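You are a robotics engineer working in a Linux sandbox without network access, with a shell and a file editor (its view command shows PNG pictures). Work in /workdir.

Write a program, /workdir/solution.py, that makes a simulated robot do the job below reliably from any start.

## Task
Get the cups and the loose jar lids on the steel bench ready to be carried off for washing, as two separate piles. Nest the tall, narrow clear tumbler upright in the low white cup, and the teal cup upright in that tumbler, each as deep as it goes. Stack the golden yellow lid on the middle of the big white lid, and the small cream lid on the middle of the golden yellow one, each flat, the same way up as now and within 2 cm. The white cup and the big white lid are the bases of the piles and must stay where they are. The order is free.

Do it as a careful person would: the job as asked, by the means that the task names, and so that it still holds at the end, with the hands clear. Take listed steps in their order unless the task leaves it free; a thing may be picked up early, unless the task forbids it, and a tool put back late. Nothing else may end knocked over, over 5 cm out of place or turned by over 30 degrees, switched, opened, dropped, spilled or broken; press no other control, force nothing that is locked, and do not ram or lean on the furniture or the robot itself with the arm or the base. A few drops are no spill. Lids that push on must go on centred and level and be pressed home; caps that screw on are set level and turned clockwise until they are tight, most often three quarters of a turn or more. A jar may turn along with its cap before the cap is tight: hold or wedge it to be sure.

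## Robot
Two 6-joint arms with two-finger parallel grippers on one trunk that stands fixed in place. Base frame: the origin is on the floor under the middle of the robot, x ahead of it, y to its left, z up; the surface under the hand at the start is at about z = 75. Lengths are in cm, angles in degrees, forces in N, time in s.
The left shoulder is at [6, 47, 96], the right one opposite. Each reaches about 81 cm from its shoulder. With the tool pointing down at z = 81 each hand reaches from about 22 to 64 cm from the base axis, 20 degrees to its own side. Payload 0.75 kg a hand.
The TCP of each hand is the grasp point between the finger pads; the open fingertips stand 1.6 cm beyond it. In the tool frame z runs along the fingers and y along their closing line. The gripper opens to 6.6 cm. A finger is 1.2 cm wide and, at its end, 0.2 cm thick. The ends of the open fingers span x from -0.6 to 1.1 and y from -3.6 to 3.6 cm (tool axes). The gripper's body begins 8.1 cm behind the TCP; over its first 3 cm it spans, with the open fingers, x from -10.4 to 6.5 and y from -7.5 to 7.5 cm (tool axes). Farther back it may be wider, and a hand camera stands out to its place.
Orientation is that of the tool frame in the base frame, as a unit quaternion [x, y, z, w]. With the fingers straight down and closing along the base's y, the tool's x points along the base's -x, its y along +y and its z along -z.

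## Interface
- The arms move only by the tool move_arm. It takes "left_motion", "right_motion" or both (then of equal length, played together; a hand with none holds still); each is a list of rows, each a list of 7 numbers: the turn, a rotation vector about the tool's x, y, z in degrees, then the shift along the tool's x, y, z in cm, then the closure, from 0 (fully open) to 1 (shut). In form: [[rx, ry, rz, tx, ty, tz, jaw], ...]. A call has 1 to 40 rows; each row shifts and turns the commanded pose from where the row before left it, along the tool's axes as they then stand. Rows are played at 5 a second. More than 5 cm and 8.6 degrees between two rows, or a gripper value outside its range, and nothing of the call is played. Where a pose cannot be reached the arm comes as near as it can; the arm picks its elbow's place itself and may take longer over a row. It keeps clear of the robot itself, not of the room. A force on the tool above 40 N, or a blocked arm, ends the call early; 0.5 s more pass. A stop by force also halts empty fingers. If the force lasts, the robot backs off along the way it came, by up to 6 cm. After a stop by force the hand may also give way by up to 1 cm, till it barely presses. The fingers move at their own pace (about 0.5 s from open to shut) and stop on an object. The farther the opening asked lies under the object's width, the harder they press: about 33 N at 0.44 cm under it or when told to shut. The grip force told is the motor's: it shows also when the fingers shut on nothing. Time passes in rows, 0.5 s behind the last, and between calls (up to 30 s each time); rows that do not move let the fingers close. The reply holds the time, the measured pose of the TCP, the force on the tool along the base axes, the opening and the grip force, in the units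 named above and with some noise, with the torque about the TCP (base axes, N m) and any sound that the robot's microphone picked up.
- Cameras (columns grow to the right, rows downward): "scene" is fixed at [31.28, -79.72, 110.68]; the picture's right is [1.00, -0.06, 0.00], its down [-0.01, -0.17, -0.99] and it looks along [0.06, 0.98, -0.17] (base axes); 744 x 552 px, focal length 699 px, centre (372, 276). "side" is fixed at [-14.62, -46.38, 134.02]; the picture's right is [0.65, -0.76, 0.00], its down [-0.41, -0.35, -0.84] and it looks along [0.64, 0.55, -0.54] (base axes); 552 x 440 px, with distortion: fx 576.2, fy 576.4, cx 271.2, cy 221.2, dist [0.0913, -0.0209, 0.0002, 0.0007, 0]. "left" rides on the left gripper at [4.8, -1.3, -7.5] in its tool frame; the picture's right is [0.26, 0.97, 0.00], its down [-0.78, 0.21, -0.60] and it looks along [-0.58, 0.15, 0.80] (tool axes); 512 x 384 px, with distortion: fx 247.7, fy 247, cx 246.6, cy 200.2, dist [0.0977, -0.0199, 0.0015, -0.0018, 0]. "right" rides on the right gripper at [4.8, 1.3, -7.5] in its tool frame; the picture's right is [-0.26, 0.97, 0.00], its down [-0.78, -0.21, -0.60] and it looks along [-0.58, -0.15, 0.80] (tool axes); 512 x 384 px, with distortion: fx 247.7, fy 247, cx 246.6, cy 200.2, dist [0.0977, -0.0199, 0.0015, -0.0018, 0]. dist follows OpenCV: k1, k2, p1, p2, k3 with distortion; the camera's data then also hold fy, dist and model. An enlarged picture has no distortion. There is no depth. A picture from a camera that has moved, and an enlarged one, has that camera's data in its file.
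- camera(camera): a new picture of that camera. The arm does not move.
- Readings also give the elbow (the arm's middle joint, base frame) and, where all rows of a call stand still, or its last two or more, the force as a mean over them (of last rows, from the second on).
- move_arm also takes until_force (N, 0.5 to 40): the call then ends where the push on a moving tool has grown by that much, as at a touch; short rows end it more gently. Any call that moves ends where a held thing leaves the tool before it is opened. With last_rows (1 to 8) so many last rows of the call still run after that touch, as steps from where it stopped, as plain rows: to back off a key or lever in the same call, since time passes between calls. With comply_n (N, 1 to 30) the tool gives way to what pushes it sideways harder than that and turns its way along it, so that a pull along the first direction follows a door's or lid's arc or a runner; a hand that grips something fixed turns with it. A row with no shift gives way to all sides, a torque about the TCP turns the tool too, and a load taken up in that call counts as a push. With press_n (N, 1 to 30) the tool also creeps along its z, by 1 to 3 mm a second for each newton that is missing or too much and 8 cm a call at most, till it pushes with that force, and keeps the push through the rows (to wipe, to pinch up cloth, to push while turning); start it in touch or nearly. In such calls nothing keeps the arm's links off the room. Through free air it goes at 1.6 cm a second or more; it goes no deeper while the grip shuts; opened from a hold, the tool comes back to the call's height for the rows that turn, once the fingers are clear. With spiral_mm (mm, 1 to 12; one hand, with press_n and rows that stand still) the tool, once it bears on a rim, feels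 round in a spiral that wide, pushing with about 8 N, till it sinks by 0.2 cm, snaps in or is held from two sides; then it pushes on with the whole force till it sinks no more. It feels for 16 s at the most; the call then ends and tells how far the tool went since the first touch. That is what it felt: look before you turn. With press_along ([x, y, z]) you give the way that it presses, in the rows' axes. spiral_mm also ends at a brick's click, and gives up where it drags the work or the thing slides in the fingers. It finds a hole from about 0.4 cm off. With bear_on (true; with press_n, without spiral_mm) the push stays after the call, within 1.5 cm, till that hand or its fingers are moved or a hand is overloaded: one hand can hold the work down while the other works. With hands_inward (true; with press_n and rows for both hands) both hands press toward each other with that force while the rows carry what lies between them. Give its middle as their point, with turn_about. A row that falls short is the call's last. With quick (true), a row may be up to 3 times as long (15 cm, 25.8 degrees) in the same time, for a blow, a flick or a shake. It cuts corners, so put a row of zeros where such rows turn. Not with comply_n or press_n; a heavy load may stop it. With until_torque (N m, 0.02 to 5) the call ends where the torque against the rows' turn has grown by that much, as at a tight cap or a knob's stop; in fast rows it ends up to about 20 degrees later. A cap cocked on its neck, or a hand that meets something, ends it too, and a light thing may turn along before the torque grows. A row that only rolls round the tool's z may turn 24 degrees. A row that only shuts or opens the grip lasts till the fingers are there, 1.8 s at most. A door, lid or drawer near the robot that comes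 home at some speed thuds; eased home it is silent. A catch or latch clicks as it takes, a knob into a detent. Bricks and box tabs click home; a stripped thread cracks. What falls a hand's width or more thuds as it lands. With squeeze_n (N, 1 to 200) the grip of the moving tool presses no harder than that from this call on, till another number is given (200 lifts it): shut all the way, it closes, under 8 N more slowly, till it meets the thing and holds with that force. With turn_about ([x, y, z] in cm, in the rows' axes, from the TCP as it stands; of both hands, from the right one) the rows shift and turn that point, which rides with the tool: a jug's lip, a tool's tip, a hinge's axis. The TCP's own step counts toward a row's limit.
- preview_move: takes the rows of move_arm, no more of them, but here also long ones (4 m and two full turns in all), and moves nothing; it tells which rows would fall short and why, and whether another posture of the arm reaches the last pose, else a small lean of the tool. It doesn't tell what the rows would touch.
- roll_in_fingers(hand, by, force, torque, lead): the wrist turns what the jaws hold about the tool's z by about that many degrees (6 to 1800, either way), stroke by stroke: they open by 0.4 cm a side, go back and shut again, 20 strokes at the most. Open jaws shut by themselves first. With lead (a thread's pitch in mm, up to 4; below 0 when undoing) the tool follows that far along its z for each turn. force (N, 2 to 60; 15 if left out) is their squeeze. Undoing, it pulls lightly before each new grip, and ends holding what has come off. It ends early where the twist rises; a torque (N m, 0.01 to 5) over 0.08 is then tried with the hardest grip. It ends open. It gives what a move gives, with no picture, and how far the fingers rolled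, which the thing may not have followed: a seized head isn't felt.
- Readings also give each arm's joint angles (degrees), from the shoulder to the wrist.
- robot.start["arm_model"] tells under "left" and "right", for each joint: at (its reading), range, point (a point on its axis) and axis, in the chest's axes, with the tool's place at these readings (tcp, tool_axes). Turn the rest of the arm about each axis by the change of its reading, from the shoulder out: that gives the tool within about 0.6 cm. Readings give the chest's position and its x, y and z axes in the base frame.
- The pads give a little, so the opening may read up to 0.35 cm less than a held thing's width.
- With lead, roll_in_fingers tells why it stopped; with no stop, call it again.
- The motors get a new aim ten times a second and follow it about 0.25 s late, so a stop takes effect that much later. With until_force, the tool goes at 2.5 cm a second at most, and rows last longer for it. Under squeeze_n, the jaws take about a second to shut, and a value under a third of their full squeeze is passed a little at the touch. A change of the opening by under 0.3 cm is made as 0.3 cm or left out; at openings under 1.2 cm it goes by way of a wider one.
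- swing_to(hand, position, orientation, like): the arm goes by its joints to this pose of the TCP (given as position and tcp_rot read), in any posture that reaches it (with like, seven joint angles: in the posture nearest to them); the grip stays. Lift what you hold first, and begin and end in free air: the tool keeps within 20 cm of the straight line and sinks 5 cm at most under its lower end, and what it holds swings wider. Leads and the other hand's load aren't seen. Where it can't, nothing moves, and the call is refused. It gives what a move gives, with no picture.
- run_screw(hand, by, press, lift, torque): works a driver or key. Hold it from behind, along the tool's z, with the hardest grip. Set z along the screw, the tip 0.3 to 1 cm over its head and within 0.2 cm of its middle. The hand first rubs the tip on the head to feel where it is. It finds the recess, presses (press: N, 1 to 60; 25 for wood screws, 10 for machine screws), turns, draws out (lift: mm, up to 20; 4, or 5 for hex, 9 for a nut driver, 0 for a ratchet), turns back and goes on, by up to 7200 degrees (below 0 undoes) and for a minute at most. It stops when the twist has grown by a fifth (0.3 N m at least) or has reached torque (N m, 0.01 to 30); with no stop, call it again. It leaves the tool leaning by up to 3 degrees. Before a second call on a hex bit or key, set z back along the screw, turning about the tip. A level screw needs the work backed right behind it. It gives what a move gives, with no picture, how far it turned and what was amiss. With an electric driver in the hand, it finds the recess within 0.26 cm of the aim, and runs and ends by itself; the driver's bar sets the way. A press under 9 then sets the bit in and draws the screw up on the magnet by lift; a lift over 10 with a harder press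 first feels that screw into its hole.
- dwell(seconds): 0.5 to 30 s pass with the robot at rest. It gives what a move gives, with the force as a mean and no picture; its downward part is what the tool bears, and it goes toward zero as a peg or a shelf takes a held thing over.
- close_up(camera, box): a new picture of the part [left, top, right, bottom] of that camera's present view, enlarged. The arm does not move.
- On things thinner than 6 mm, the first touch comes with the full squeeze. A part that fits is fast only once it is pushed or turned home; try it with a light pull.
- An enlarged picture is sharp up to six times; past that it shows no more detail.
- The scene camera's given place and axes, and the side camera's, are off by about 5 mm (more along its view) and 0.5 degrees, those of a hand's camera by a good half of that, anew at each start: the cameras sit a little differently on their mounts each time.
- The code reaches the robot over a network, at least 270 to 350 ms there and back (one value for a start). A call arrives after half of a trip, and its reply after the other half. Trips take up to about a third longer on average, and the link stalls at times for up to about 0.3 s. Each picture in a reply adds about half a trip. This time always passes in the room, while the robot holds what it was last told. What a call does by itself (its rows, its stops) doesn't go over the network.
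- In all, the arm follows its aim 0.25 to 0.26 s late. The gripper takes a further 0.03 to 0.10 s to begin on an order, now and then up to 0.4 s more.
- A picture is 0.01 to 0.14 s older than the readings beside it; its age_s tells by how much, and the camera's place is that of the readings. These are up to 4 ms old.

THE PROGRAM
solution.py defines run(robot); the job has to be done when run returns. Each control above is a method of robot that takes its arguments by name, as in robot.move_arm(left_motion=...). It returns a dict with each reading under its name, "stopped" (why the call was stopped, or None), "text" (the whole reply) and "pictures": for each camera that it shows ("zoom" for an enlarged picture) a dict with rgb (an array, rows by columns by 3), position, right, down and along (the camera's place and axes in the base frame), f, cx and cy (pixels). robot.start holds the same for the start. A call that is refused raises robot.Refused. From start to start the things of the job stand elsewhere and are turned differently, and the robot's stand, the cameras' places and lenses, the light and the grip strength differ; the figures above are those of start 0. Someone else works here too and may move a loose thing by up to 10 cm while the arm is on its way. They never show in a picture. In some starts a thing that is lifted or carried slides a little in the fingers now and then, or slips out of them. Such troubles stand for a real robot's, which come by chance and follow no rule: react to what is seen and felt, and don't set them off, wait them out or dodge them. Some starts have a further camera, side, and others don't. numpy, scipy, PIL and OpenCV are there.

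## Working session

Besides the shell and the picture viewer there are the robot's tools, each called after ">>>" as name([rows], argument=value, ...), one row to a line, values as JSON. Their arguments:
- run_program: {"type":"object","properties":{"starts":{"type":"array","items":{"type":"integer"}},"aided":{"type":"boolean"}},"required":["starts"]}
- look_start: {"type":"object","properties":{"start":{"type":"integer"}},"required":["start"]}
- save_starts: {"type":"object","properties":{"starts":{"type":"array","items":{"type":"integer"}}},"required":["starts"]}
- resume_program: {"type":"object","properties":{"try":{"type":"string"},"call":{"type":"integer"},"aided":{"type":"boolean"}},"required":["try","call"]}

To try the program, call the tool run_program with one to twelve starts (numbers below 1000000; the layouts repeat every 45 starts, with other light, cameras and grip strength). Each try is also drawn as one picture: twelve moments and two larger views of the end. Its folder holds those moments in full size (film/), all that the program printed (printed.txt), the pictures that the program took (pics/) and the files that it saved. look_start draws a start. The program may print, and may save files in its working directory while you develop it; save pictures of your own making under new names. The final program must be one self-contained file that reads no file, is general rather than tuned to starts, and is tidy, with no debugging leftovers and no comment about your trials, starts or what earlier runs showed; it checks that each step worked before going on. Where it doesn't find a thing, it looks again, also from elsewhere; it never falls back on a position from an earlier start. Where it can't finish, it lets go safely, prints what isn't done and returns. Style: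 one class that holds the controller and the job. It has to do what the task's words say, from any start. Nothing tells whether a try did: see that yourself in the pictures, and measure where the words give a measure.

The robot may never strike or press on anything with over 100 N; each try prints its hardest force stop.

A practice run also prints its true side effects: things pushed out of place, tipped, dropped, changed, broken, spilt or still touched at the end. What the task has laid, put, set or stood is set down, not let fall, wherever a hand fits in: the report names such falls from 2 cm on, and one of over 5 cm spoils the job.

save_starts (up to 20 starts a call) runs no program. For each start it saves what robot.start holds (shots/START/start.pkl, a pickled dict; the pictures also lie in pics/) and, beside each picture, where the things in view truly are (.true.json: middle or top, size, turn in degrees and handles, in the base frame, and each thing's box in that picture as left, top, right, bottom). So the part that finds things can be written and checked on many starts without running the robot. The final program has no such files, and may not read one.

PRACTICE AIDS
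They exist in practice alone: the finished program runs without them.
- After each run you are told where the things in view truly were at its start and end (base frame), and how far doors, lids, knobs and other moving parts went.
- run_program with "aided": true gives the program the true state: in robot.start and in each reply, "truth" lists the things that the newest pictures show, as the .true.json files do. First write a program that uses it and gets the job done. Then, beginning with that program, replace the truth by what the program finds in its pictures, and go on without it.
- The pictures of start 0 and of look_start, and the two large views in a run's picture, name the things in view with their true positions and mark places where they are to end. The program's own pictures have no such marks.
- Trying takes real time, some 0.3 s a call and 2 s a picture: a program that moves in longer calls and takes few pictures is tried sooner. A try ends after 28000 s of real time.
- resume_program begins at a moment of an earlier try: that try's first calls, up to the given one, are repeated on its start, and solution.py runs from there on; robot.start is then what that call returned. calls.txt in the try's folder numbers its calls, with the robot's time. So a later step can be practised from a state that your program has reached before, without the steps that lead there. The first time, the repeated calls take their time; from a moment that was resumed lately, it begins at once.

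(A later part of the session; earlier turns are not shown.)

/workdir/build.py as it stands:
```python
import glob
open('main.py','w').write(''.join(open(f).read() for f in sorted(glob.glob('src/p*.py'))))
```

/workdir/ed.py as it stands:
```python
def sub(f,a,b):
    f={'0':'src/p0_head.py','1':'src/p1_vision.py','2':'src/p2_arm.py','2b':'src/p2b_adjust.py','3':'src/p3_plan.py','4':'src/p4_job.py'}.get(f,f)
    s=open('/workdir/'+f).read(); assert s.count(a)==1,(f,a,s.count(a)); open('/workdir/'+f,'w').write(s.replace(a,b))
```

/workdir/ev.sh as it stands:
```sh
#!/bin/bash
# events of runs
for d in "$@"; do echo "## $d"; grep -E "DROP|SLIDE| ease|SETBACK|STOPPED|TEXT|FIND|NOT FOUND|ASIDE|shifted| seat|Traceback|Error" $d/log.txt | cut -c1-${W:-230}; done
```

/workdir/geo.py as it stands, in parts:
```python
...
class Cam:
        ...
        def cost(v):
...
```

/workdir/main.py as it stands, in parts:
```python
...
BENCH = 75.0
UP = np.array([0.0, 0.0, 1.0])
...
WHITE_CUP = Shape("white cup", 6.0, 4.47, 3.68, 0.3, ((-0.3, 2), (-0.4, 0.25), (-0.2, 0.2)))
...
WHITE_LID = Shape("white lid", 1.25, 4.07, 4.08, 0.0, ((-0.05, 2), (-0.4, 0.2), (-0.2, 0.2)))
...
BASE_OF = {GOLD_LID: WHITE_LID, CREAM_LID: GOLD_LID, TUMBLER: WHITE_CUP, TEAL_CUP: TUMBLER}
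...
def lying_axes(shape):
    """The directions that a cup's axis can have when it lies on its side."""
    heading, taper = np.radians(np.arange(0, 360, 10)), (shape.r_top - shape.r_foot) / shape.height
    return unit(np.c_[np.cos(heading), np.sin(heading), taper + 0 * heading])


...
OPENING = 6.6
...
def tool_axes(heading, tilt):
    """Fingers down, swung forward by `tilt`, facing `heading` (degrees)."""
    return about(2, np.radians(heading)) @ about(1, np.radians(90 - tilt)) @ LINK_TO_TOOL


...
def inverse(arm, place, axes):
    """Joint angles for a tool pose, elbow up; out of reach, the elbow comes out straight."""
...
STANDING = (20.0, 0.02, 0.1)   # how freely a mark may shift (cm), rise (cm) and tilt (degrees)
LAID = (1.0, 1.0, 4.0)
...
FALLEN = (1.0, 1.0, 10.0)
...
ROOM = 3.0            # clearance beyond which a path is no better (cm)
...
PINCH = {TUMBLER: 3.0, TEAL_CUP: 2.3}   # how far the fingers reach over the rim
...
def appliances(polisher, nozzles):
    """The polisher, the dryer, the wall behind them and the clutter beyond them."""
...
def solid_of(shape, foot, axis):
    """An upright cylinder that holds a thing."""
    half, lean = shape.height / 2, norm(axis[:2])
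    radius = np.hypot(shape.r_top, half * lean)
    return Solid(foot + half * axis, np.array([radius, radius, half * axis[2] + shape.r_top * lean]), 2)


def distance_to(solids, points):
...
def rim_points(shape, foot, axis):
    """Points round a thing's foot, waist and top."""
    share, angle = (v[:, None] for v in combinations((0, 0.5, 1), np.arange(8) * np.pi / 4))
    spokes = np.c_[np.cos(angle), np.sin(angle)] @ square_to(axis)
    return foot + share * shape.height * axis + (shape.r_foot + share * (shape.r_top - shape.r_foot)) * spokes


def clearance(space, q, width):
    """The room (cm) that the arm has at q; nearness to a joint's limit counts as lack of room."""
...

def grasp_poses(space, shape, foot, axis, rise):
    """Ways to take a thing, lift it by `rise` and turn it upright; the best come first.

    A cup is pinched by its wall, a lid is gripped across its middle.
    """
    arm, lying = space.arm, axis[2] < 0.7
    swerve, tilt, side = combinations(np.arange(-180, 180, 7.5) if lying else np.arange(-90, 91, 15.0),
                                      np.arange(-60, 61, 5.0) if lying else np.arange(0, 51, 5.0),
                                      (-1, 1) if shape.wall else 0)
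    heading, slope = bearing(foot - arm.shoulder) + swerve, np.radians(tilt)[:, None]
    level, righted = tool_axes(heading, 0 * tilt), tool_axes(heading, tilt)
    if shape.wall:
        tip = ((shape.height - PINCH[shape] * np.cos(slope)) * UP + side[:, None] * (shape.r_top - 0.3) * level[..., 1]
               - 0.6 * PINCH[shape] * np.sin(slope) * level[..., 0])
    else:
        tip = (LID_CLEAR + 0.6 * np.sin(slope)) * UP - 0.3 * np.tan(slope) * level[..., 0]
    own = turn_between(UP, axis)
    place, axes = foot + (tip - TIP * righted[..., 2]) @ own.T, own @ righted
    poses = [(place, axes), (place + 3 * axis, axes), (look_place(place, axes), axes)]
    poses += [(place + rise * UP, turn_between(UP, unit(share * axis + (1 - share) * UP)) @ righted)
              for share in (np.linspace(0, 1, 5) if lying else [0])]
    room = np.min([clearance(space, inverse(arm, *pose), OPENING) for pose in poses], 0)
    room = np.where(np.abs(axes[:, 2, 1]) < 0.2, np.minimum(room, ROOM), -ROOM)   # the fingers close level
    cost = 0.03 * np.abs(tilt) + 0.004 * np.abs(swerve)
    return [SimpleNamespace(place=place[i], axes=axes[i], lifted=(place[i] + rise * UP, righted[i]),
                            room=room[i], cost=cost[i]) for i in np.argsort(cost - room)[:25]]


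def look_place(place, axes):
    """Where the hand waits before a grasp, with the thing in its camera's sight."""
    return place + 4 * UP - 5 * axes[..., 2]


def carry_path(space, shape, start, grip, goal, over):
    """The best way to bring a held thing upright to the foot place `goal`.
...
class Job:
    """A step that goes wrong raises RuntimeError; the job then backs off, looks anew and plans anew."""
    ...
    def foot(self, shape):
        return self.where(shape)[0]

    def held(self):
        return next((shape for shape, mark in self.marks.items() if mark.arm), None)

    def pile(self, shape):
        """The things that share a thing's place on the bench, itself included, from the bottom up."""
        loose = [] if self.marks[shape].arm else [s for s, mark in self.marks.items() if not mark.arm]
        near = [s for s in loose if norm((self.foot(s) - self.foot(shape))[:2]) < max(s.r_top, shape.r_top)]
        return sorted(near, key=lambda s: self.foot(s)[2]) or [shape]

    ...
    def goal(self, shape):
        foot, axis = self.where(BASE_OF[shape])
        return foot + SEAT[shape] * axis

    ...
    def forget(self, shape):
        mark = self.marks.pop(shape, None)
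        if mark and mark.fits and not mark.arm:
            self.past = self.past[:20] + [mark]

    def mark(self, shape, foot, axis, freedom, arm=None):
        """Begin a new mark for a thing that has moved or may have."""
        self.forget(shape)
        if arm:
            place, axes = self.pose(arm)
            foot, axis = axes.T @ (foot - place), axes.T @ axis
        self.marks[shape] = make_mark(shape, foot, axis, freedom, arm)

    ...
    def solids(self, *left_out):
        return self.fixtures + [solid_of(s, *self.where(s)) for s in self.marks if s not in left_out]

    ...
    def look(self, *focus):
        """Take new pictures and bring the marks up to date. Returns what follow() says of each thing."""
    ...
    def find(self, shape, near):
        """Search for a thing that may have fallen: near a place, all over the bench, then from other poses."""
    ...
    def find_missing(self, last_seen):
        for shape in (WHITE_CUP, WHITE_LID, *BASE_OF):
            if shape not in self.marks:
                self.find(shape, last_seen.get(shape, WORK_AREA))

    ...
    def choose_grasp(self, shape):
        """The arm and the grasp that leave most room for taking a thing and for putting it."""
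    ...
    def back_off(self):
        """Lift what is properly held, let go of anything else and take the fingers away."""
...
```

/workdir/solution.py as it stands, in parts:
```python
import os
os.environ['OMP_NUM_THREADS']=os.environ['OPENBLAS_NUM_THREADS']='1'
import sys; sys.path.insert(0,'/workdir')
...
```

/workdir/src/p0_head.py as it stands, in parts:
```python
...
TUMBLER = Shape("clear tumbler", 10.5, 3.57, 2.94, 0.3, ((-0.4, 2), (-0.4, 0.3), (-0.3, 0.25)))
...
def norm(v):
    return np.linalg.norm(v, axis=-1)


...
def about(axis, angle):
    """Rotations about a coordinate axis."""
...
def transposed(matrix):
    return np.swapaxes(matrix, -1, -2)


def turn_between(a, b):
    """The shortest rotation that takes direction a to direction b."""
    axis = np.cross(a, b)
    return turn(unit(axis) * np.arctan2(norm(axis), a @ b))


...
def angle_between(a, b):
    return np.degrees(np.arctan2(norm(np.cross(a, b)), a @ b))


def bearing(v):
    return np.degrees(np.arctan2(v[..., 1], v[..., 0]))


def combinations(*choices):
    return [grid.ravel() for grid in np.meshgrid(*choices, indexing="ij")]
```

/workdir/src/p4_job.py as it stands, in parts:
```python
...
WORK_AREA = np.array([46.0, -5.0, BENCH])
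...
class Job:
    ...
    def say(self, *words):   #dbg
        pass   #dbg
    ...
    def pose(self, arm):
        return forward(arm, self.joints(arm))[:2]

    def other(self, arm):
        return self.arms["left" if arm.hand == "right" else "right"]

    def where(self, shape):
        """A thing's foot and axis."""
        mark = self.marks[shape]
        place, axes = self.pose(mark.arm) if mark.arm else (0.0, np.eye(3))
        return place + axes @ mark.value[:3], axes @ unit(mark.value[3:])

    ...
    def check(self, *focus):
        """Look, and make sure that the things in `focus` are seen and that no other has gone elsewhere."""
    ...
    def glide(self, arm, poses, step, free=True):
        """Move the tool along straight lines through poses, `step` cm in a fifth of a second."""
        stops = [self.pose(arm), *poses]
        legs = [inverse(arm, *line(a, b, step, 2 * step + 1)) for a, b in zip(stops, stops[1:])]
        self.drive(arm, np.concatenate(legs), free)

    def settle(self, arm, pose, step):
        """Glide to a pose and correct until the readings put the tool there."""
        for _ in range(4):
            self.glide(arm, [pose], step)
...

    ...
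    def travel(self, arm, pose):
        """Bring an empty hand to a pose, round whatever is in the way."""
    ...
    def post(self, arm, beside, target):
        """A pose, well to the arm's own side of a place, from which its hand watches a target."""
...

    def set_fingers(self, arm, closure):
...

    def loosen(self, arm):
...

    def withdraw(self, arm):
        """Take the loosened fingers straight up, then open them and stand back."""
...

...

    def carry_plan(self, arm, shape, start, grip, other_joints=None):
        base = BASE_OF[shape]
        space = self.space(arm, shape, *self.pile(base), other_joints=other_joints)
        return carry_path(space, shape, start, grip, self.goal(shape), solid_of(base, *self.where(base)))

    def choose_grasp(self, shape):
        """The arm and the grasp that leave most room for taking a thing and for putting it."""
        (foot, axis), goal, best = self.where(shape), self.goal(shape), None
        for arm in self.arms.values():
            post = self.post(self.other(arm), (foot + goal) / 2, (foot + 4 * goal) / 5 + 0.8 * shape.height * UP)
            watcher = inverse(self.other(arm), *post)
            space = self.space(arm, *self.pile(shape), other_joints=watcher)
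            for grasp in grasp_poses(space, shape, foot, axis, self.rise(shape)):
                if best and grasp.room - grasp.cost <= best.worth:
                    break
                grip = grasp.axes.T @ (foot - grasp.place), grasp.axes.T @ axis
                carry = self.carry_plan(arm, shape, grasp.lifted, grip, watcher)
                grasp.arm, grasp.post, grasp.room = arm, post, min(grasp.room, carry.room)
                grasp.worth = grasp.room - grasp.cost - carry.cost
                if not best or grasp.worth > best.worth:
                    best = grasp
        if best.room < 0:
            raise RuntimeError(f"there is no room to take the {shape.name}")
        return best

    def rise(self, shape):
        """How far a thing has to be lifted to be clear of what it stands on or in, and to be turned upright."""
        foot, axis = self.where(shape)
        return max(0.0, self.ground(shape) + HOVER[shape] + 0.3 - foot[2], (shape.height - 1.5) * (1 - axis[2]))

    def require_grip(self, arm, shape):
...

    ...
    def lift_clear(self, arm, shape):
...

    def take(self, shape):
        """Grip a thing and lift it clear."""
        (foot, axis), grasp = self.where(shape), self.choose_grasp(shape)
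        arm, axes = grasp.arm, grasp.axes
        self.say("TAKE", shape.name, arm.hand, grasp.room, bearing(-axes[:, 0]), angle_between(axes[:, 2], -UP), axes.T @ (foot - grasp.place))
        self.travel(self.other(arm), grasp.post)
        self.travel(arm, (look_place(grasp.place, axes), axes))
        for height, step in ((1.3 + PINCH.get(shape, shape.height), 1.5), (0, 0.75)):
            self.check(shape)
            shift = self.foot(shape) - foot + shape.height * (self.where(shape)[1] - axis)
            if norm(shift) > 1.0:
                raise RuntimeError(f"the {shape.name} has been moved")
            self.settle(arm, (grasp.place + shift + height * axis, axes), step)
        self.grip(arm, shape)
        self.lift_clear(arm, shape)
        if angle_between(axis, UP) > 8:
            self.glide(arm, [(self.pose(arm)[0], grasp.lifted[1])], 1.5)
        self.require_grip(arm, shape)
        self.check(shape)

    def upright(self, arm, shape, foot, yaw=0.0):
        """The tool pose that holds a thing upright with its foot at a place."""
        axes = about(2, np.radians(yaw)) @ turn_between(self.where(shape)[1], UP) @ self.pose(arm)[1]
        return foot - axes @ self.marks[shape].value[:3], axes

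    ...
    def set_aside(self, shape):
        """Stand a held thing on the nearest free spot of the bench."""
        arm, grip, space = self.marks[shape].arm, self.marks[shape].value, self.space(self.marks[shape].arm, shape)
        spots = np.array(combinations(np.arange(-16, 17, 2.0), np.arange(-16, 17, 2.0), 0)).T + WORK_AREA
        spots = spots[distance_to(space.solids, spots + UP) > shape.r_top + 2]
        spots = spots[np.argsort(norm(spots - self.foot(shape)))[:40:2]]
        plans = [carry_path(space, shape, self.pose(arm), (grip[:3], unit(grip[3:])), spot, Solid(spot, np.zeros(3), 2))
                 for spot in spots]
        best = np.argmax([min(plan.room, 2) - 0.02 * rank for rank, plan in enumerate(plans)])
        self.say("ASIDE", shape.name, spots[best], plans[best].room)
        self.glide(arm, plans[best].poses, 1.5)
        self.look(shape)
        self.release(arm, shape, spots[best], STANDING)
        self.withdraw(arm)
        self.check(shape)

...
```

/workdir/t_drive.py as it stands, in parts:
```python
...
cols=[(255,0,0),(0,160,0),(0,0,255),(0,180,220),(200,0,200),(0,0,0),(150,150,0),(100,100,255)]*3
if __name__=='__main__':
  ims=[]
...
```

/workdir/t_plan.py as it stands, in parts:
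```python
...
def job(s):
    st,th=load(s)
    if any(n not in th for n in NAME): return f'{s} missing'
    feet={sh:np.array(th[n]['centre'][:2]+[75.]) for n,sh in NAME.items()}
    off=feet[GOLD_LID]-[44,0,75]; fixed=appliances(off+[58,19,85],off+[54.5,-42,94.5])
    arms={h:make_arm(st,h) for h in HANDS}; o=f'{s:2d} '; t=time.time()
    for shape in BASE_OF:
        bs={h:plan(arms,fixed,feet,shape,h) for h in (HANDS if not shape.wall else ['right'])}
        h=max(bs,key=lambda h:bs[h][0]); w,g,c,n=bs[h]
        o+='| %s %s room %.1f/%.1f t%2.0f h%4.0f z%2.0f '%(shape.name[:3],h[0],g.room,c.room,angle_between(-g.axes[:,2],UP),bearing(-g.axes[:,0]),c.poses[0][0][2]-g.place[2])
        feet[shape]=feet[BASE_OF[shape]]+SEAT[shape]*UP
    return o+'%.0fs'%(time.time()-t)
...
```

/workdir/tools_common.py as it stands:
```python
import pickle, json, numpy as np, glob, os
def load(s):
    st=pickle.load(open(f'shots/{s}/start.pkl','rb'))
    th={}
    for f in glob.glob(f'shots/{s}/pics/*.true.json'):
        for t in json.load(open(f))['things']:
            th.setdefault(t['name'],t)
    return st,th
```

```bash
cd /workdir && python3 - <<'EOF'
from ed import sub
sub('4','''        self.back_off()
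        there = self.look()
''','''        self.back_off()
        self.find_missing(last_seen)
        there = self.look()
''')
sub('4','''        for pile in [self.pile(shape) for shape in self.marks if shape != self.held()]:
            if there.get(pile[-1]) is False:
                for shape in pile if there.get(pile[0]) is False else pile[-1:]:
                    self.forget(shape)
        self.find_missing(last_seen)
''','''        piles = {shape: self.pile(shape) for shape in (WHITE_CUP, WHITE_LID, *BASE_OF) if shape in self.marks}
        gone = [shape for shape, pile in piles.items() if shape != self.held() and there.get(pile[-1]) is False
                and (shape == pile[-1] or there.get(pile[0]) is False)]
        last_seen = {shape: self.foot(shape) for shape in gone}
        for shape in gone:
            self.forget(shape)
        for shape in gone:
            self.find(shape, last_seen[shape])
''')
EOF
python3 build.py; grep -h "fixtures" runs/012*/log.txt | cut -c1-200; cat > t_plan2.py <<'EOF'
import os
os.environ['OMP_NUM_THREADS']=os.environ['OPENBLAS_NUM_THREADS']='1'
import sys,time,numpy as np,viz
from types import SimpleNamespace as NS
from main import *
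from tools_common import load
np.set_printoptions(precision=1,suppress=True,linewidth=200)
def job(s):
    st,th=load(s); j=Job(NS(start=st,Refused=KeyError))
    for n,sh in viz.NAME.items(): j.mark(sh,np.r_[th[n]['centre'][:2],BENCH],UP,STANDING)
    w=j.foot(WHITE_LID)   # the room stands fixed to the white lid
    j.fixtures=appliances(np.r_[w[:2]+PO,BENCH+10.5],np.r_[w[:2]+NO,BENCH+19])
    return j
PO,NO=np.array([26.,21]),np.array([22.5,-44])
def put(j,sh): j.mark(sh,j.goal(sh),UP,LAID)
def room(j,sh):
    try: g=j.choose_grasp(sh); return g.room,g
    except RuntimeError: return -1,None
EOF
```

```text
 20    33 fixtures [62.8 23.7 85. ] [ 63.  -40.   94.5] [[63.0, 24.0, 85.0], [53.5, -37.0, 87.5]] cpu 60.22
 20    35 fixtures [62.8 19.2 85. ] [ 62.  -42.   94.5] [[63.0, 19.0, 85.0], [53.5, -42.0, 87.5]] cpu 54.31
 20    34 fixtures [58.8 19.2 85. ] [ 57.5 -41.   94.5] [[58.0, 19.0, 85.0], [48.5, -42.0, 87.5]] cpu 59.40
 20    31 fixtures [62.8 24.2 85. ] [ 61.5 -37.5  94.5] [[63.0, 24.0, 85.0], [53.5, -37.0, 87.5]] cpu 61.15
 20    33 fixtures [63.3 13.7 85. ] [ 62.  -48.   94.5] [[63.0, 14.0, 85.0], None] cpu 57.81
 20    31 fixtures [57.3 19.2 85. ] [ 56.5 -42.5  94.5] [[58.0, 19.0, 85.0], [48.5, -42.0, 87.5]] cpu 56.95
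 20    34 fixtures [62.8 18.7 85. ] [ 63.  -43.5  94.5] [[63.0, 19.0, 85.0], [53.5, -42.0, 87.5]] cpu 55.73
 20    33 fixtures [58.3 18.7 85. ] [ 56.5 -42.   94.5] [[58.0, 19.0, 85.0], [48.5, -42.0, 87.5]] cpu 57.27
```

```bash
cd /workdir && sed -i 's/^PO,NO=.*/PO,NO=np.array([26.,17]),np.array([25,-44.5])/' t_plan2.py && cat > t_mc1.py <<'EOF'
from t_plan2 import *
rng=np.random.default_rng(int(sys.argv[1])); out=[]; t0=time.time()
while time.time()-t0<float(sys.argv[2]):
    s=rng.integers(30); j=job(s); put(j,GOLD_LID); put(j,CREAM_LID)
    sh=(TUMBLER,TEAL_CUP)[rng.integers(2)]
    if sh==TEAL_CUP: put(j,TUMBLER)
    a=rng.uniform(0,6.283); f=j.foot(sh)+rng.uniform(5,10)*np.array([np.cos(a),np.sin(a),0])
    if distance_to(j.solids(sh),rim_points(sh,f,UP)).min()<0.7: continue
    j.mark(sh,f,UP,STANDING); r,g=room(j,sh); out.append(r)
    if r<0.8: print(s,sh.name,f[:2],'rel lid',(f-j.foot(WHITE_LID))[:2],'room %.1f'%r,'gap fix %.1f'%distance_to(j.fixtures,rim_points(sh,f,UP)).min(),'gap %.1f'%distance_to(j.solids(sh),rim_points(sh,f,UP)).min(),flush=True)
out=np.array(out); print(len(out),'none',(out<0).mean(),'<1',(out<1).mean())
EOF
python3 t_mc1.py 1 300 > view/mc1.txt & python3 t_mc1.py 2 300 > view/mc2.txt; wait; cat view/mc1.txt view/mc2.txt; grep -h FIND runs/0{09,10,11,12,15,17}*/log.txt | grep "'tilt': 0" | sed "s/.*name': //" | cut -c1-60 | sort | uniq | wc -l
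```

```text
7 clear tumbler [ 67.4 -14.9] rel lid [ 30.4 -21.9] room 0.7 gap fix 2.9 gap 2.9
28 teal cup [69.  -5.4] rel lid [32.  -7.4] room 0.0 gap fix 0.8 gap 0.8
7 teal cup [68.1 -1.2] rel lid [31.1 -8.2] room -1.0 gap fix 1.6 gap 1.6
7 teal cup [67.  -2.1] rel lid [30.  -9.1] room -1.0 gap fix 2.5 gap 2.5
582 none 0.003436426116838488 <1 0.006872852233676976
531 none 0.0 <1 0.0
19
```

```bash
cd /workdir && cat > t_mc2.py <<'EOF'
from t_plan2 import *
rng=np.random.default_rng(int(sys.argv[1])); out=[]; t0=time.time()
def lying_case(rng):
  while True:
    s=rng.integers(30); j=job(s); put(j,GOLD_LID); put(j,CREAM_LID)
    sh=(TUMBLER,TEAL_CUP)[rng.integers(2)]
    if sh==TEAL_CUP: put(j,TUMBLER)
    u=rng.uniform(0.1,0.9); m=u*j.foot(sh)+(1-u)*j.foot(WHITE_CUP)+np.r_[rng.normal(0,6,2),0]
    k=rng.integers(36); ax=lying_axes(sh)[k]; f=m+sh.r_foot*UP-sh.height/2*ax*[1,1,0]
    if distance_to(j.solids(sh),rim_points(sh,f,ax)).min()<0.0: continue
    j.mark(sh,f,ax,FALLEN); return s,j,sh,k,m
if __name__=='__main__':
  while time.time()-t0<float(sys.argv[2]):
    s,j,sh,k,m=lying_case(rng); r,g=room(j,sh); print(k*10,r,m[0],m[1],int(sh==TUMBLER),flush=True)
EOF
python3 t_mc2.py 1 200 > view/mc1.txt & python3 t_mc2.py 2 200 > view/mc2.txt; wait; python3 - <<'EOF'
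import numpy as np
D=np.r_[np.loadtxt('/workdir/view/mc1.txt'),np.loadtxt('/workdir/view/mc2.txt')]
print(len(D),(D[:,1]>=0).mean())
for a in range(0,360,30):
    d=D[(D[:,0]>=a)&(D[:,0]<a+30)]; print(a,len(d),'ok %.2f'%(d[:,1]>=0).mean(),'x<42 %.2f'%(d[d[:,2]<42,1]>=0).mean(),'x>48 %.2f'%(d[d[:,2]>48,1]>=0).mean())
EOF
```

```text
93 0.4946236559139785
0 7 ok 0.14 x<42 0.50 x>48 0.00
30 5 ok 0.00 x<42 nan x>48 0.00
60 4 ok 0.00 x<42 0.00 x>48 0.00
90 9 ok 0.44 x<42 0.67 x>48 0.25
120 11 ok 0.64 x<42 1.00 x>48 0.25
150 15 ok 0.53 x<42 1.00 x>48 0.67
180 6 ok 0.50 x<42 1.00 x>48 0.33
210 4 ok 0.25 x<42 nan x>48 0.33
240 7 ok 0.57 x<42 1.00 x>48 0.33
270 9 ok 0.67 x<42 1.00 x>48 0.00
300 6 ok 0.50 x<42 1.00 x>48 0.00
330 10 ok 0.90 x<42 1.00 x>48 0.50<stdin>:5: RuntimeWarning: Mean of empty slice.
numpy/_core/_methods.py:144: RuntimeWarning: invalid value encountered in scalar divide
  ret = ret.dtype.type(ret / rcount)
```

```bash
cd /workdir && python3 - <<'EOF'
from ed import sub
sub('3','''def grasp_poses(space, shape, foot, axis, rise):''','''def lies(axis):
    return axis[2] < 0.7


def grasp_poses(space, shape, foot, axis, rise):''')
sub('3','arm, lying = space.arm, axis[2] < 0.7','arm, lying = space.arm, lies(axis)')
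sub('3','''    return [SimpleNamespace(place=place[i], axes=axes[i], lifted=(place[i] + rise * UP, righted[i]),
                            room=room[i], cost=cost[i]) for i in np.argsort(cost - room)[:25]]
''','''    stand_off = (1.3 + PINCH.get(shape, shape.height)) * axis
    return [SimpleNamespace(arm=arm, place=place[i], axes=axes[i], stand_off=stand_off, room=room[i], cost=cost[i],
                            lifted=(place[i] + rise * UP, righted[i])) for i in np.argsort(cost - room)[:25]]


def turning_grasp(space, shape, foot, axis, spot, yaw):
    """The best way to grip a lying cup across its narrow end and lay that end on a spot, turned by `yaw`."""
    waist, share = foot + 2 * axis, np.r_[0, np.linspace(0, 1, 7), 1]
    places = waist + share[:, None] * (spot + shape.r_foot * UP - waist)
    places[1:-1] += 2 * UP
    swings = about(2, np.radians(yaw * share))
    axes = swings[:, None] @ tool_axes(*combinations(bearing(axis) + np.array([0, 180]), (0, 15, -15, 30)))
    room = clearance(space, inverse(space.arm, places[:, None], axes), OPENING).min(0)
    load = places[2:, None] + (rim_points(shape, foot, axis) - waist) @ transposed(swings[2:])
    best = np.argmax(np.minimum(room, ROOM))
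    return SimpleNamespace(arm=space.arm, place=waist, axes=axes[0, best], stand_off=6 * UP,
                           room=min(room[best], distance_to(space.solids, load).min()),
                           path=list(zip(places[1:], axes[1:, best])),
                           laid=(places[-1] - 2 * swings[-1] @ axis, swings[-1] @ axis))
''')
s=open('src/p4_job.py').read()
a=s.index('    def choose_grasp(self, shape):'); b=s.index('    def rise(self, shape):')
s=s[:a]+'''    def watch_post(self, arm, shape):
        """Where the other hand stands by and watches while an arm brings a thing to its base."""
        foot, goal = self.foot(shape), self.goal(shape)
        return self.post(self.other(arm), (foot + goal) / 2, (foot + 4 * goal) / 5 + 0.8 * shape.height * UP)

    def work_space(self, arm, shape, *left_out):
        return self.space(arm, shape, *left_out, other_joints=inverse(self.other(arm), *self.watch_post(arm, shape)))

    def carry_plan(self, arm, shape, start, grip):
        base = BASE_OF[shape]
        space = self.work_space(arm, shape, *self.pile(base))
        return carry_path(space, shape, start, grip, self.goal(shape), solid_of(base, *self.where(base)))

    def choose_grasp(self, shape):
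        """The grasp, by either arm, that leaves most room for taking a thing and for putting it."""
        (foot, axis), best = self.where(shape), None
        for arm in self.arms.values():
            for grasp in grasp_poses(self.work_space(arm, shape, *self.pile(shape)), shape, foot, axis, self.rise(shape)):
                if best and (grasp.room - grasp.cost <= best.worth or grasp.room < 0):
                    break
                grip = grasp.axes.T @ (foot - grasp.place), grasp.axes.T @ axis
                carry = self.carry_plan(arm, shape, grasp.lifted, grip)
                grasp.room = min(grasp.room, carry.room)
                grasp.worth = grasp.room - grasp.cost - carry.cost
                if not best or grasp.worth > best.worth:
                    best = grasp
        return best

    def free_spots(self, shape, margin):
        """Places on the bench that far from everything else, the nearest to a thing first."""
        spots = WORK_AREA + np.array(combinations(np.arange(-15, 16, 3.0), np.arange(-21, 16, 3.0), 0)).T
        spots = spots[distance_to(self.solids(shape), spots + UP) > margin]
        return spots[np.argsort(norm(spots - self.foot(shape)))]

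    def choose_turn(self, shape):
        """A way to lay a lying cup so that it can be pinched; None if there is none."""
        spaces = [self.work_space(arm, shape) for arm in self.arms.values()]
        spots = self.free_spots(shape, 7)
        for spot, yaw in product(spots[np.argsort(norm(spots - WORK_AREA))[:24:2]], (90, -90, 140, -140, 45, -45, 0)):
            turns = [turning_grasp(space, shape, *self.where(shape), spot, yaw) for space in spaces]
            best = max(turns, key=lambda grasp: grasp.room)
            if best.room > 0.7 and any(grasp_poses(space, shape, *best.laid, self.rise(shape))[0].room > 1.5
                                       for space in spaces):
                return best
        return None

'''+s[b:]
a=s.index('    def carry_plan(self, arm, shape, start, grip, other_joints=None):'); b=s.index('    def watch_post')
s=s[:a]+s[b:]
a=s.index('    def take(self, shape):'); b=s.index('    def upright(self')
s=s[:a]+'''    def approach(self, shape, grasp):
        """Bring the open fingers to a grasp, correcting it by a look from farther and one from nearer."""
        (foot, axis), arm, axes = self.where(shape), grasp.arm, grasp.axes
        self.say("TAKE", shape.name, arm.hand, grasp.room, bearing(-axes[:, 0]), angle_between(axes[:, 2], -UP), axes.T @ (foot - grasp.place))
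        self.travel(self.other(arm), self.watch_post(arm, shape))
        self.travel(arm, (look_place(grasp.place, axes), axes))
        for stand_off, step in ((grasp.stand_off, 1.5), (0, 0.75)):
            self.check(shape)
            shift = self.foot(shape) - foot + (grasp.place - foot) @ axis * (self.where(shape)[1] - axis)
            if norm(shift) > 1.0:
                raise RuntimeError(f"the {shape.name} has been moved")
            self.settle(arm, (grasp.place + shift + stand_off, axes), step)

    def turn_round(self, shape, grasp):
        """Lay a lying cup another way."""
        self.approach(shape, grasp)
        self.set_fingers(grasp.arm, 1.0)
        if grasp.arm.width < shape.r_foot:
            raise RuntimeError(f"the {shape.name} is not in the fingers")
        self.glide(grasp.arm, grasp.path, 1.0, free=False)
        self.loosen(grasp.arm)
        self.mark(shape, *grasp.laid, FALLEN)
        self.withdraw(grasp.arm)
        self.find(shape, grasp.laid[0])

    def take(self, shape):
        """Grip a thing, lift it clear and turn it upright."""
        axis, grasp = self.where(shape)[1], self.choose_grasp(shape)
        if grasp.room < 0.7 and lies(axis) and (turning := self.choose_turn(shape)):
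            self.setbacks[shape] += 1
            self.say("TURN", turning.laid)
            self.turn_round(shape, turning)
            return
        if grasp.room < 0:
            raise RuntimeError(f"there is no room to take the {shape.name}")
        arm = grasp.arm
        self.approach(shape, grasp)
        self.grip(arm, shape)
        self.lift_clear(arm, shape)
        if angle_between(axis, UP) > 8:
            self.glide(arm, [(self.pose(arm)[0], grasp.lifted[1])], 1.5)
        self.require_grip(arm, shape)
        self.check(shape)

'''+s[b:]
open('src/p4_job.py','w').write(s)
sub('4','''        spots = np.array(combinations(np.arange(-16, 17, 2.0), np.arange(-16, 17, 2.0), 0)).T + WORK_AREA
        spots = spots[distance_to(space.solids, spots + UP) > shape.r_top + 2]
        spots = spots[np.argsort(norm(spots - self.foot(shape)))[:40:2]]
''','''        spots = self.free_spots(shape, shape.r_top + 3)[:20]
''')
sub('t_plan2.py','''    try: g=j.choose_grasp(sh); return g.room,g
    except RuntimeError: return -1,None''','''    g=j.choose_grasp(sh); return g.room,g''')
sub('t_mc2.py','''r,g=room(j,sh); print(k*10,r,m[0],m[1],int(sh==TUMBLER),flush=True)''','''r,g=room(j,sh); r2=r; t1=time.process_time()
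    if r<0.7 and (t:=j.choose_turn(sh)): j.mark(sh,*t.laid,FALLEN); r2=room(j,sh)[0]
    print(k*10,r,m[0],m[1],int(sh==TUMBLER),r2,time.process_time()-t1,flush=True)''')
sub('ev.sh','DROP|','DROP|TURN|')
EOF
python3 build.py; python3 t_mc2.py 1 400 > view/mc1.txt & python3 t_mc2.py 2 400 > view/mc2.txt; wait; python3 - <<'EOF'
import numpy as np
np.set_printoptions(precision=1,suppress=True)
D=np.r_[np.loadtxt('/workdir/view/mc1.txt'),np.loadtxt('/workdir/view/mc2.txt')]
print(len(D),(D[:,1]>=0).mean(),(D[:,5]>=0).mean(),np.percentile(D[:,6],[50,90,100])); print(D[D[:,5]<0])
EOF
```

```text
28 0.42857142857142855 0.7142857142857143 [  6.8  75.4 111.8]
[[100.   -0.6  42.6 -14.3   1.   -0.6  47.6]
 [270.   -3.   52.5 -13.    1.   -3.   98.6]
 [250.   -2.   42.5  -0.4   0.   -2.    1.2]
 [220.   -3.   54.4  -2.9   0.   -3.    1.4]
 [320.   -3.   53.2  -7.6   0.   -3.    1.1]
 [130.   -3.   50.3 -11.1   1.   -3.  111.8]
 [130.   -3.   51.  -22.5   0.   -3.   60.5]
 [240.   -2.7  57.6 -14.9   1.   -2.7  60.2]]
```

```bash
cd /workdir && cat > t_mc3.py <<'EOF'
from t_plan2 import *
s=int(sys.argv[1]); j=job(s); put(j,GOLD_LID); put(j,CREAM_LID); sh=(TUMBLER,TEAL_CUP)[int(sys.argv[2])]
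if sh==TEAL_CUP: put(j,TUMBLER)
print({k.name:j.foot(k)[:2] for k in j.marks},j.fixtures[0].middle,j.fixtures[5].middle)
for m in ((38,-28),(44,-5),(46,-20),(50,-10),(42,5)):
    o=[]
    for k in range(0,36,3):
        ax=lying_axes(sh)[k]; f=np.r_[m,BENCH]+sh.r_foot*UP-2*ax*[1,1,0]; j.mark(sh,f,ax,FALLEN); t=time.process_time()
        g=[grasp_poses(j.work_space(a,sh),sh,f,ax,j.rise(sh))[0] for a in j.arms.values()]
        o.append(f'{k*10}:{g[0].room:.1f}/{g[1].room:.1f}')
    print(m,*o,'%.1f'%(time.process_time()-t))
EOF
python3 t_mc3.py 3 0 > view/mc1.txt & python3 t_mc3.py 1 1 > view/mc2.txt; wait; cat view/mc1.txt view/mc2.txt; python3 -c "
from t_plan2 import *
j=job(0); a=j.arms['right']; print(np.degrees(a.low),np.degrees(a.high),a.shoulder,a.upper,a.fore,a.tool)"
```

```text
{'clear tumbler': array([ 51.8, -20. ]), 'white cup': array([ 30.3, -17.3]), 'teal cup': array([ 44.2, -10.6]), 'white lid': array([32.,  2.]), 'golden lid': array([32.,  2.]), 'cream lid': array([32.,  2.])} [57.8 18.2 85. ] [ 57.  -42.5  94.5]
(38, -28) 0:0.5/-3.0 30:0.5/-3.0 60:-0.6/-3.0 90:-3.0/-3.0 120:-3.0/-3.0 150:-2.6/-3.0 180:0.6/-3.0 210:0.1/-3.0 240:0.8/-3.0 270:0.7/-3.0 300:0.3/-3.0 330:-3.0/-3.0 2.3
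(44, -5) 0:-3.0/-3.0 30:-3.0/-3.0 60:-3.0/-3.0 90:-3.0/-1.7 120:-3.0/-1.6 150:-0.4/-2.1 180:-0.6/-1.8 210:-3.0/-3.0 240:-1.7/-3.0 270:-3.0/-3.0 300:-0.3/-3.0 330:0.2/-3.0 2.5
(46, -20) 0:-3.0/-3.0 30:-3.0/-3.0 60:-3.0/-3.0 90:-3.0/-3.0 120:-0.2/-3.0 150:-3.0/-3.0 180:-0.6/-3.0 210:1.1/-3.0 240:0.9/-3.0 270:0.7/-3.0 300:-3.0/-3.0 330:-3.0/-3.0 3.1
(50, -10) 0:-3.0/-3.0 30:-3.0/-3.0 60:-3.0/-3.0 90:-3.0/-3.0 120:0.9/-3.0 150:0.2/-3.0 180:-3.0/-3.0 210:-1.5/-3.0 240:-0.1/-3.0 270:1.9/-3.0 300:-3.0/-3.0 330:-3.0/-3.0 3.3
(42, 5) 0:-3.0/-3.0 30:-3.0/-3.0 60:-3.0/-3.0 90:-3.0/1.9 120:-3.0/1.9 150:-3.0/0.9 180:-0.7/0.4 210:-1.7/-0.2 240:-2.5/-3.0 270:-3.0/-3.0 300:-3.0/-3.0 330:-3.0/-3.0 3.5
{'white cup': array([30.5, -8.4]), 'teal cup': array([54.4, -6.8]), 'white lid': array([37.,  7.]), 'golden lid': array([37.,  7.]), 'cream lid': array([37.,  7.]), 'clear tumbler': array([30.5, -8.4])} [62.8 23.2 85. ] [ 62.  -37.5  94.5]
(38, -28) 0:0.6/-3.0 30:0.6/-3.0 60:0.6/-3.0 90:1.0/-3.0 120:1.0/-3.0 150:1.9/-3.0 180:2.6/-3.0 210:2.0/-3.0 240:0.9/-3.0 270:0.7/-3.0 300:0.6/-3.0 330:0.1/-3.0 3.1
(44, -5) 0:-3.0/-3.0 30:-3.0/-3.0 60:-3.0/-3.0 90:-3.0/-1.9 120:-3.0/-2.5 150:-0.4/-1.9 180:-3.0/-3.0 210:-3.0/-3.0 240:0.2/-3.0 270:1.7/-3.0 300:2.2/-3.0 330:1.5/-3.0 3.2
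(46, -20) 0:-3.0/-3.0 30:-3.0/-3.0 60:-3.0/-3.0 90:1.3/-3.0 120:0.3/-3.0 150:-0.6/-3.0 180:1.8/-3.0 210:0.8/-3.0 240:0.6/-3.0 270:0.5/-3.0 300:-0.2/-3.0 330:-3.0/-3.0 3.2
(50, -10) 0:-3.0/-3.0 30:-3.0/-3.0 60:-3.0/-3.0 90:-3.0/-3.0 120:0.8/-3.0 150:-1.1/-3.0 180:-3.0/-3.0 210:0.6/-3.0 240:0.4/-3.0 270:1.7/-3.0 300:-3.0/-3.0 330:-3.0/-3.0 3.4
(42, 5) 0:-3.0/-3.0 30:-3.0/-3.0 60:-3.0/0.2 90:-3.0/0.4 120:-3.0/0.2 150:-1.0/-1.0 180:-1.4/-0.4 210:-3.0/-3.0 240:-3.0/-3.0 270:-3.0/-3.0 300:-1.4/-3.0 330:-3.0/-3.0 3.4
[-175.  -182.8   16.  -175.     8.  -175. ] [175.   -8.8 166.9 175.  125.9 175. ] [  6. -47.  96.] 30.585378859840855 29.988629511866662 19.970783660137126
```

```bash
cd /workdir && python3 - <<'EOF'
from ed import sub
sub('3','''    heading, slope = bearing(foot - arm.shoulder) + swerve, np.radians(tilt)[:, None]
    level, righted = tool_axes(heading, 0 * tilt), tool_axes(heading, tilt)
''','''    heading, own = bearing(foot - arm.shoulder) + swerve, turn_between(UP, axis)
    _, closing, pointing = (own[2] @ tool_axes(heading, tilt)).T
    usable = (np.abs(closing) < 0.2 + norm(axis[:2]) * (not lying)) & (pointing < -0.35)
    heading, swerve, tilt, side = heading[usable], swerve[usable], tilt[usable], side[usable]
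    slope, level, righted = np.radians(tilt)[:, None], tool_axes(heading, 0 * tilt), tool_axes(heading, tilt)
''')
sub('3','''    own = turn_between(UP, axis)
    place, axes = foot''','''    place, axes = foot''')
sub('3','''    room = np.where(np.abs(axes[:, 2, 1]) < 0.2, np.minimum(room, ROOM), -ROOM)   # the fingers close level
''','''    room = np.minimum(room, ROOM)
''')
sub('3','''< 0.2 + norm(axis[:2]) * (not lying)) & (pointing < -0.35)
''','''< 0.2) & (pointing < -0.35)   # the fingers close level and come from above
''')
sub('4','''        spots = self.free_spots(shape, 7)
        for spot, yaw in product(spots[np.argsort(norm(spots - WORK_AREA))[:24:2]], (90, -90, 140, -140, 45, -45, 0)):
            turns = [turning_grasp(space, shape, *self.where(shape), spot, yaw) for space in spaces]
            best = max(turns, key=lambda grasp: grasp.room)
            if best.room > 0.7 and any(grasp_poses(space, shape, *best.laid, self.rise(shape))[0].room > 1.5
                                       for space in spaces):
                return best
        return None
''','''        best, most_room = None, 0.3
        for spot, yaw, space in product(self.free_spots(shape, 7)[::3], (90, -90, 135, -135, 45, -45, 0), spaces):
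            grasp = turning_grasp(space, shape, *self.where(shape), spot, yaw)
            if grasp.room > most_room < 1.2:
                room = min(grasp.room, grasp_poses(space, shape, *grasp.laid, self.rise(shape))[0].room)
                if room > most_room:
                    best, most_room = grasp, room
        return best
''')
EOF
python3 build.py; python3 t_mc2.py 1 500 > view/mc1.txt & python3 t_mc2.py 2 500 > view/mc2.txt; wait; cat > t_mc2s.py <<'EOF'
import numpy as np
np.set_printoptions(precision=1,suppress=True)
D=np.r_[np.loadtxt('/workdir/view/mc1.txt'),np.loadtxt('/workdir/view/mc2.txt')]
print(len(D),(D[:,1]>=0).mean(),(D[:,5]>=0).mean(),np.percentile(D[:,6],[50,90,100])); print(D[D[:,5]<0])
EOF
python3 t_mc2s.py
```

```text
596 0.4278523489932886 0.8204697986577181 [1.3 2.7 6. ]
[[100.   -0.6  42.6 -14.3   1.   -0.6   1. ]
 [160.   -1.4  46.3  -8.    1.   -1.4   0.2]
 [250.   -5.3  48.4   6.    0.   -5.3   1.3]
 [200.   -1.7  48.6 -11.3   0.   -1.7   2.6]
 [320.   -0.2  43.   -5.8   0.   -0.2   1.2]
 [340.   -5.3  50.9  -5.5   0.   -5.3   0.9]
 [140.   -5.3  55.9   2.3   0.   -5.3   1.7]
 [130.   -5.3  47.4   3.9   0.   -5.3   1.7]
 [100.   -5.3  61.1 -15.9   0.   -5.3   1.7]
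 [ 10.   -0.1  34.2 -27.2   1.   -0.1   1.1]
 [120.   -5.3  57.5  -2.8   0.   -5.3   1.3]
 [150.   -5.3  49.9   3.3   0.   -5.3   1.8]
 [ 80.   -5.3  39.3 -11.    0.   -5.3   1.5]
 [310.   -2.3  54.   -8.8   1.   -2.3   1.1]
 [ 80.   -1.   43.4 -22.5   1.   -1.    1.7]
 [120.   -5.3  57.   -1.9   0.   -5.3   1.3]
 [320.   -5.3  59.3 -12.2   0.   -5.3   1.9]
 [250.   -5.3  49.8   4.8   0.   -5.3   1.3]
 [310.   -1.9  49.2  -7.    1.   -1.9   0.7]
 [270.   -5.3  53.6  -3.5   0.   -5.3   1.5]
 [210.   -5.3  52.9   8.1   0.   -5.3   1.1]
 [290.   -5.3  56.4  -9.6   0.   -5.3   0.9]
 [ 70.   -5.4  51.3 -20.6   1.   -5.4   1. ]
 [190.   -5.3  65.   -4.7   0.   -5.3   1.9]
 [150.   -0.3  45.1  -0.6   0.   -0.3   1.3]
 [260.   -5.3  57.5  -8.6   0.   -5.3   1.5]
 [220.   -5.3  53.1  -8.3   0.   -5.3   1.2]
 [190.   -5.3  54.    1.9   0.   -5.3   1.5]
 [ 50.   -1.1  29.4 -25.9   1.   -1.1   0.5]
 [280.   -5.3  47.1   0.9   0.   -5.3   1. ]
 [290.   -5.3  57.4  -2.8   0.   -5.3   0.9]
 [230.   -0.6  33.9  -5.8   1.   -0.6   0.6]
 [270.   -5.3  52.6  -5.2   0.   -5.3   1.6]
 [ 10.   -5.4  52.5  -9.3   1.   -5.4   0.4]
 [110.   -3.1  56.8 -18.9   1.   -3.1   1.2]
 [ 30.   -5.3  55.1 -30.1   0.   -5.3   1.4]
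 [240.   -5.3  52.7  -6.7   0.   -5.3   0.8]
 [290.   -5.3  56.8  -7.7   0.   -5.3   1.2]
 [ 90.   -5.3  41.8  -5.5   0.   -5.3   4.2]
 [ 90.   -5.3  57.3  -6.2   0.   -5.3   1.6]
 [350.   -2.2  22.1 -18.    0.   -2.2   1.4]
 [140.   -3.1  53.   -3.8   0.   -3.1   1.4]
 [ 20.   -5.3  47.7  -1.5   0.   -5.3   1. ]
 [280.   -0.6  49.1  -7.1   0.   -0.6   1.2]
 [280.   -5.3  58.2  -7.    0.   -5.3   1.1]
 [180.   -5.3  54.6 -10.9   0.   -5.3   1.3]
 [290.   -5.3  57.5  -5.9   0.   -5.3   0.8]
 [ 40.   -2.8  41.6 -21.1   1.   -2.8   0.7]
 [180.   -5.3  50.8  -4.2   0.   -5.3   1. ]
 [140.   -3.7  54.7  -6.8   1.   -3.7   0.4]
 [ 50.   -5.3  36.7  -8.2   0.   -5.3   1.7]
 [ 50.   -5.3  45.7 -23.4   1.   -5.3   0.9]
 [ 90.   -3.2  41.4 -12.5   1.   -3.2   0.8]
 [ 70.   -3.3  42.3 -16.1   1.   -3.3   0.3]
 [100.   -5.4  50.1  -3.9   0.   -5.4   2. ]
 [220.   -5.3  54.4  -2.9   0.   -5.3   1.1]
 [320.   -5.4  53.2  -7.6   0.   -5.4   1.3]
 [130.   -1.6  50.3 -11.1   1.   -1.6   3.1]
 [ 60.   -5.3  40.4  -6.    0.   -5.3   1.4]
 [310.   -5.3  57.6 -13.7   0.   -5.3   0.8]
 [110.   -5.3  50.8  -5.3   1.   -5.3   0.7]
 [ 50.   -1.3  40.8 -20.7   1.   -1.3   0.7]
 [260.   -5.3  55.2  -3.9   0.   -5.3   0.9]
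 [ 90.   -5.3  57.5 -19.    1.   -5.3   0.8]
 [210.   -1.8  42.6  -2.    0.   -1.8   0.7]
 [290.   -2.7  49.1 -11.4   1.   -2.7   2.1]
 [ 50.   -5.3  56.6 -21.8   1.   -5.3   1.2]
 [ 10.   -5.3  58.2 -17.7   1.   -5.3   0.9]
 [250.   -5.3  51.   -7.3   1.   -5.3   1.1]
 [  0.   -5.3  53.2 -12.6   1.   -5.3   2. ]
 [ 30.   -5.3  39.9  -9.8   0.   -5.3   1.7]
 [140.   -5.4  51.7   1.3   0.   -5.4   1.3]
 [350.   -5.3  63.1   0.7   0.   -5.3   1.2]
 [160.   -0.7  44.4 -30.7   1.   -0.7   1.1]
 [ 50.   -0.5  40.6 -19.8   0.   -0.5   1. ]
 [330.   -1.1  45.2 -19.1   0.   -0.    3. ]
 [300.   -1.2  56.  -12.3   0.   -1.2   0.8]
 [ 20.   -5.5  51.9 -21.1   1.   -5.5   0.6]
 [ 40.   -5.3  49.1 -21.    1.   -5.3   0.7]
 [140.   -3.4  56.5 -11.9   0.   -3.4   0.8]
 [ 40.   -5.4  60.3  -5.7   0.   -5.4   1.1]
 [ 70.   -5.3  59.8  -9.6   0.   -5.3   1.6]
 [250.   -5.3  51.1  -4.1   0.   -5.3   0.9]
 [200.   -3.   43.9  -2.9   0.   -3.    1. ]
 [ 90.   -5.3  61.8 -17.5   1.   -5.3   0.4]
 [170.   -5.3  63.1  -8.1   0.   -5.3   0.6]
 [ 30.   -5.3  48.1 -21.1   1.   -5.3   0.5]
 [210.   -5.3  60.7 -11.6   0.   -5.3   1.5]
 [310.   -5.3  48.    2.9   0.   -5.3   2. ]
 [280.   -5.3  54.6  -7.6   0.   -5.3   0.9]
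 [220.   -5.3  62.7  -6.7   0.   -5.3   1.7]
 [100.   -5.4  41.6  -5.8   0.   -5.4   1.3]
 [330.   -5.3  52.3  -7.3   1.   -5.3   0.7]
 [210.   -3.   45.8  -5.1   1.   -3.    0.7]
 [230.   -5.3  55.6  -1.3   0.   -5.3   2. ]
 [320.   -0.7  43.1  -5.4   0.   -0.7   1.2]
 [350.   -5.4  52.9 -22.2   1.   -5.4   0.7]
 [ 30.   -5.3  44.7 -23.9   0.   -5.3   1.8]
 [310.   -5.3  51.5   3.5   0.   -5.3   1.1]
 [ 30.   -5.3  51.7  -1.8   0.   -5.3   3.4]
 [150.   -5.3  59.3 -11.6   0.   -5.3   1.6]
 [ 70.   -5.3  59.6 -17.    1.   -5.3   0.8]
 [100.   -5.3  57.6  -8.6   0.   -5.3   2. ]
 [ 60.   -5.3  49.3 -17.1   1.   -5.3   1.3]
 [220.   -5.3  59.6  -7.1   0.   -5.3   1.7]
 [350.   -5.3  52.8 -11.1   1.   -5.3   0.4]
 [340.   -0.1  44.6  -7.2   0.   -0.1   2.6]]
```

```bash
cd /workdir && cat > dev_cfg.py <<'EOF'
# start -> options; drop = (name, share of the carry, tilt, dz[, tool axis])
CFG={
 91:dict(cups=True,drop=('teal',0.75,0,0)),
 99:dict(cups=True,drop=('teal',0.8,0,0)),
 100:dict(cups=True,drop=('teal',0.88,0,0)),
 101:dict(cups=True,drop=('tumbler',0.8,0,0)),
 102:dict(cups=True,drop=('tumbler',0.9,0,0),noside=True),
 103:dict(cups=True,drop=('teal',0.72,0,0),noside=True),
 96:dict(lids=True,drop=('cream',0.8,0,0)),
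 104:dict(lids=True,drop=('cream',0.68,0,0),noside=True),
}
EOF
```

```text
(no output)
```

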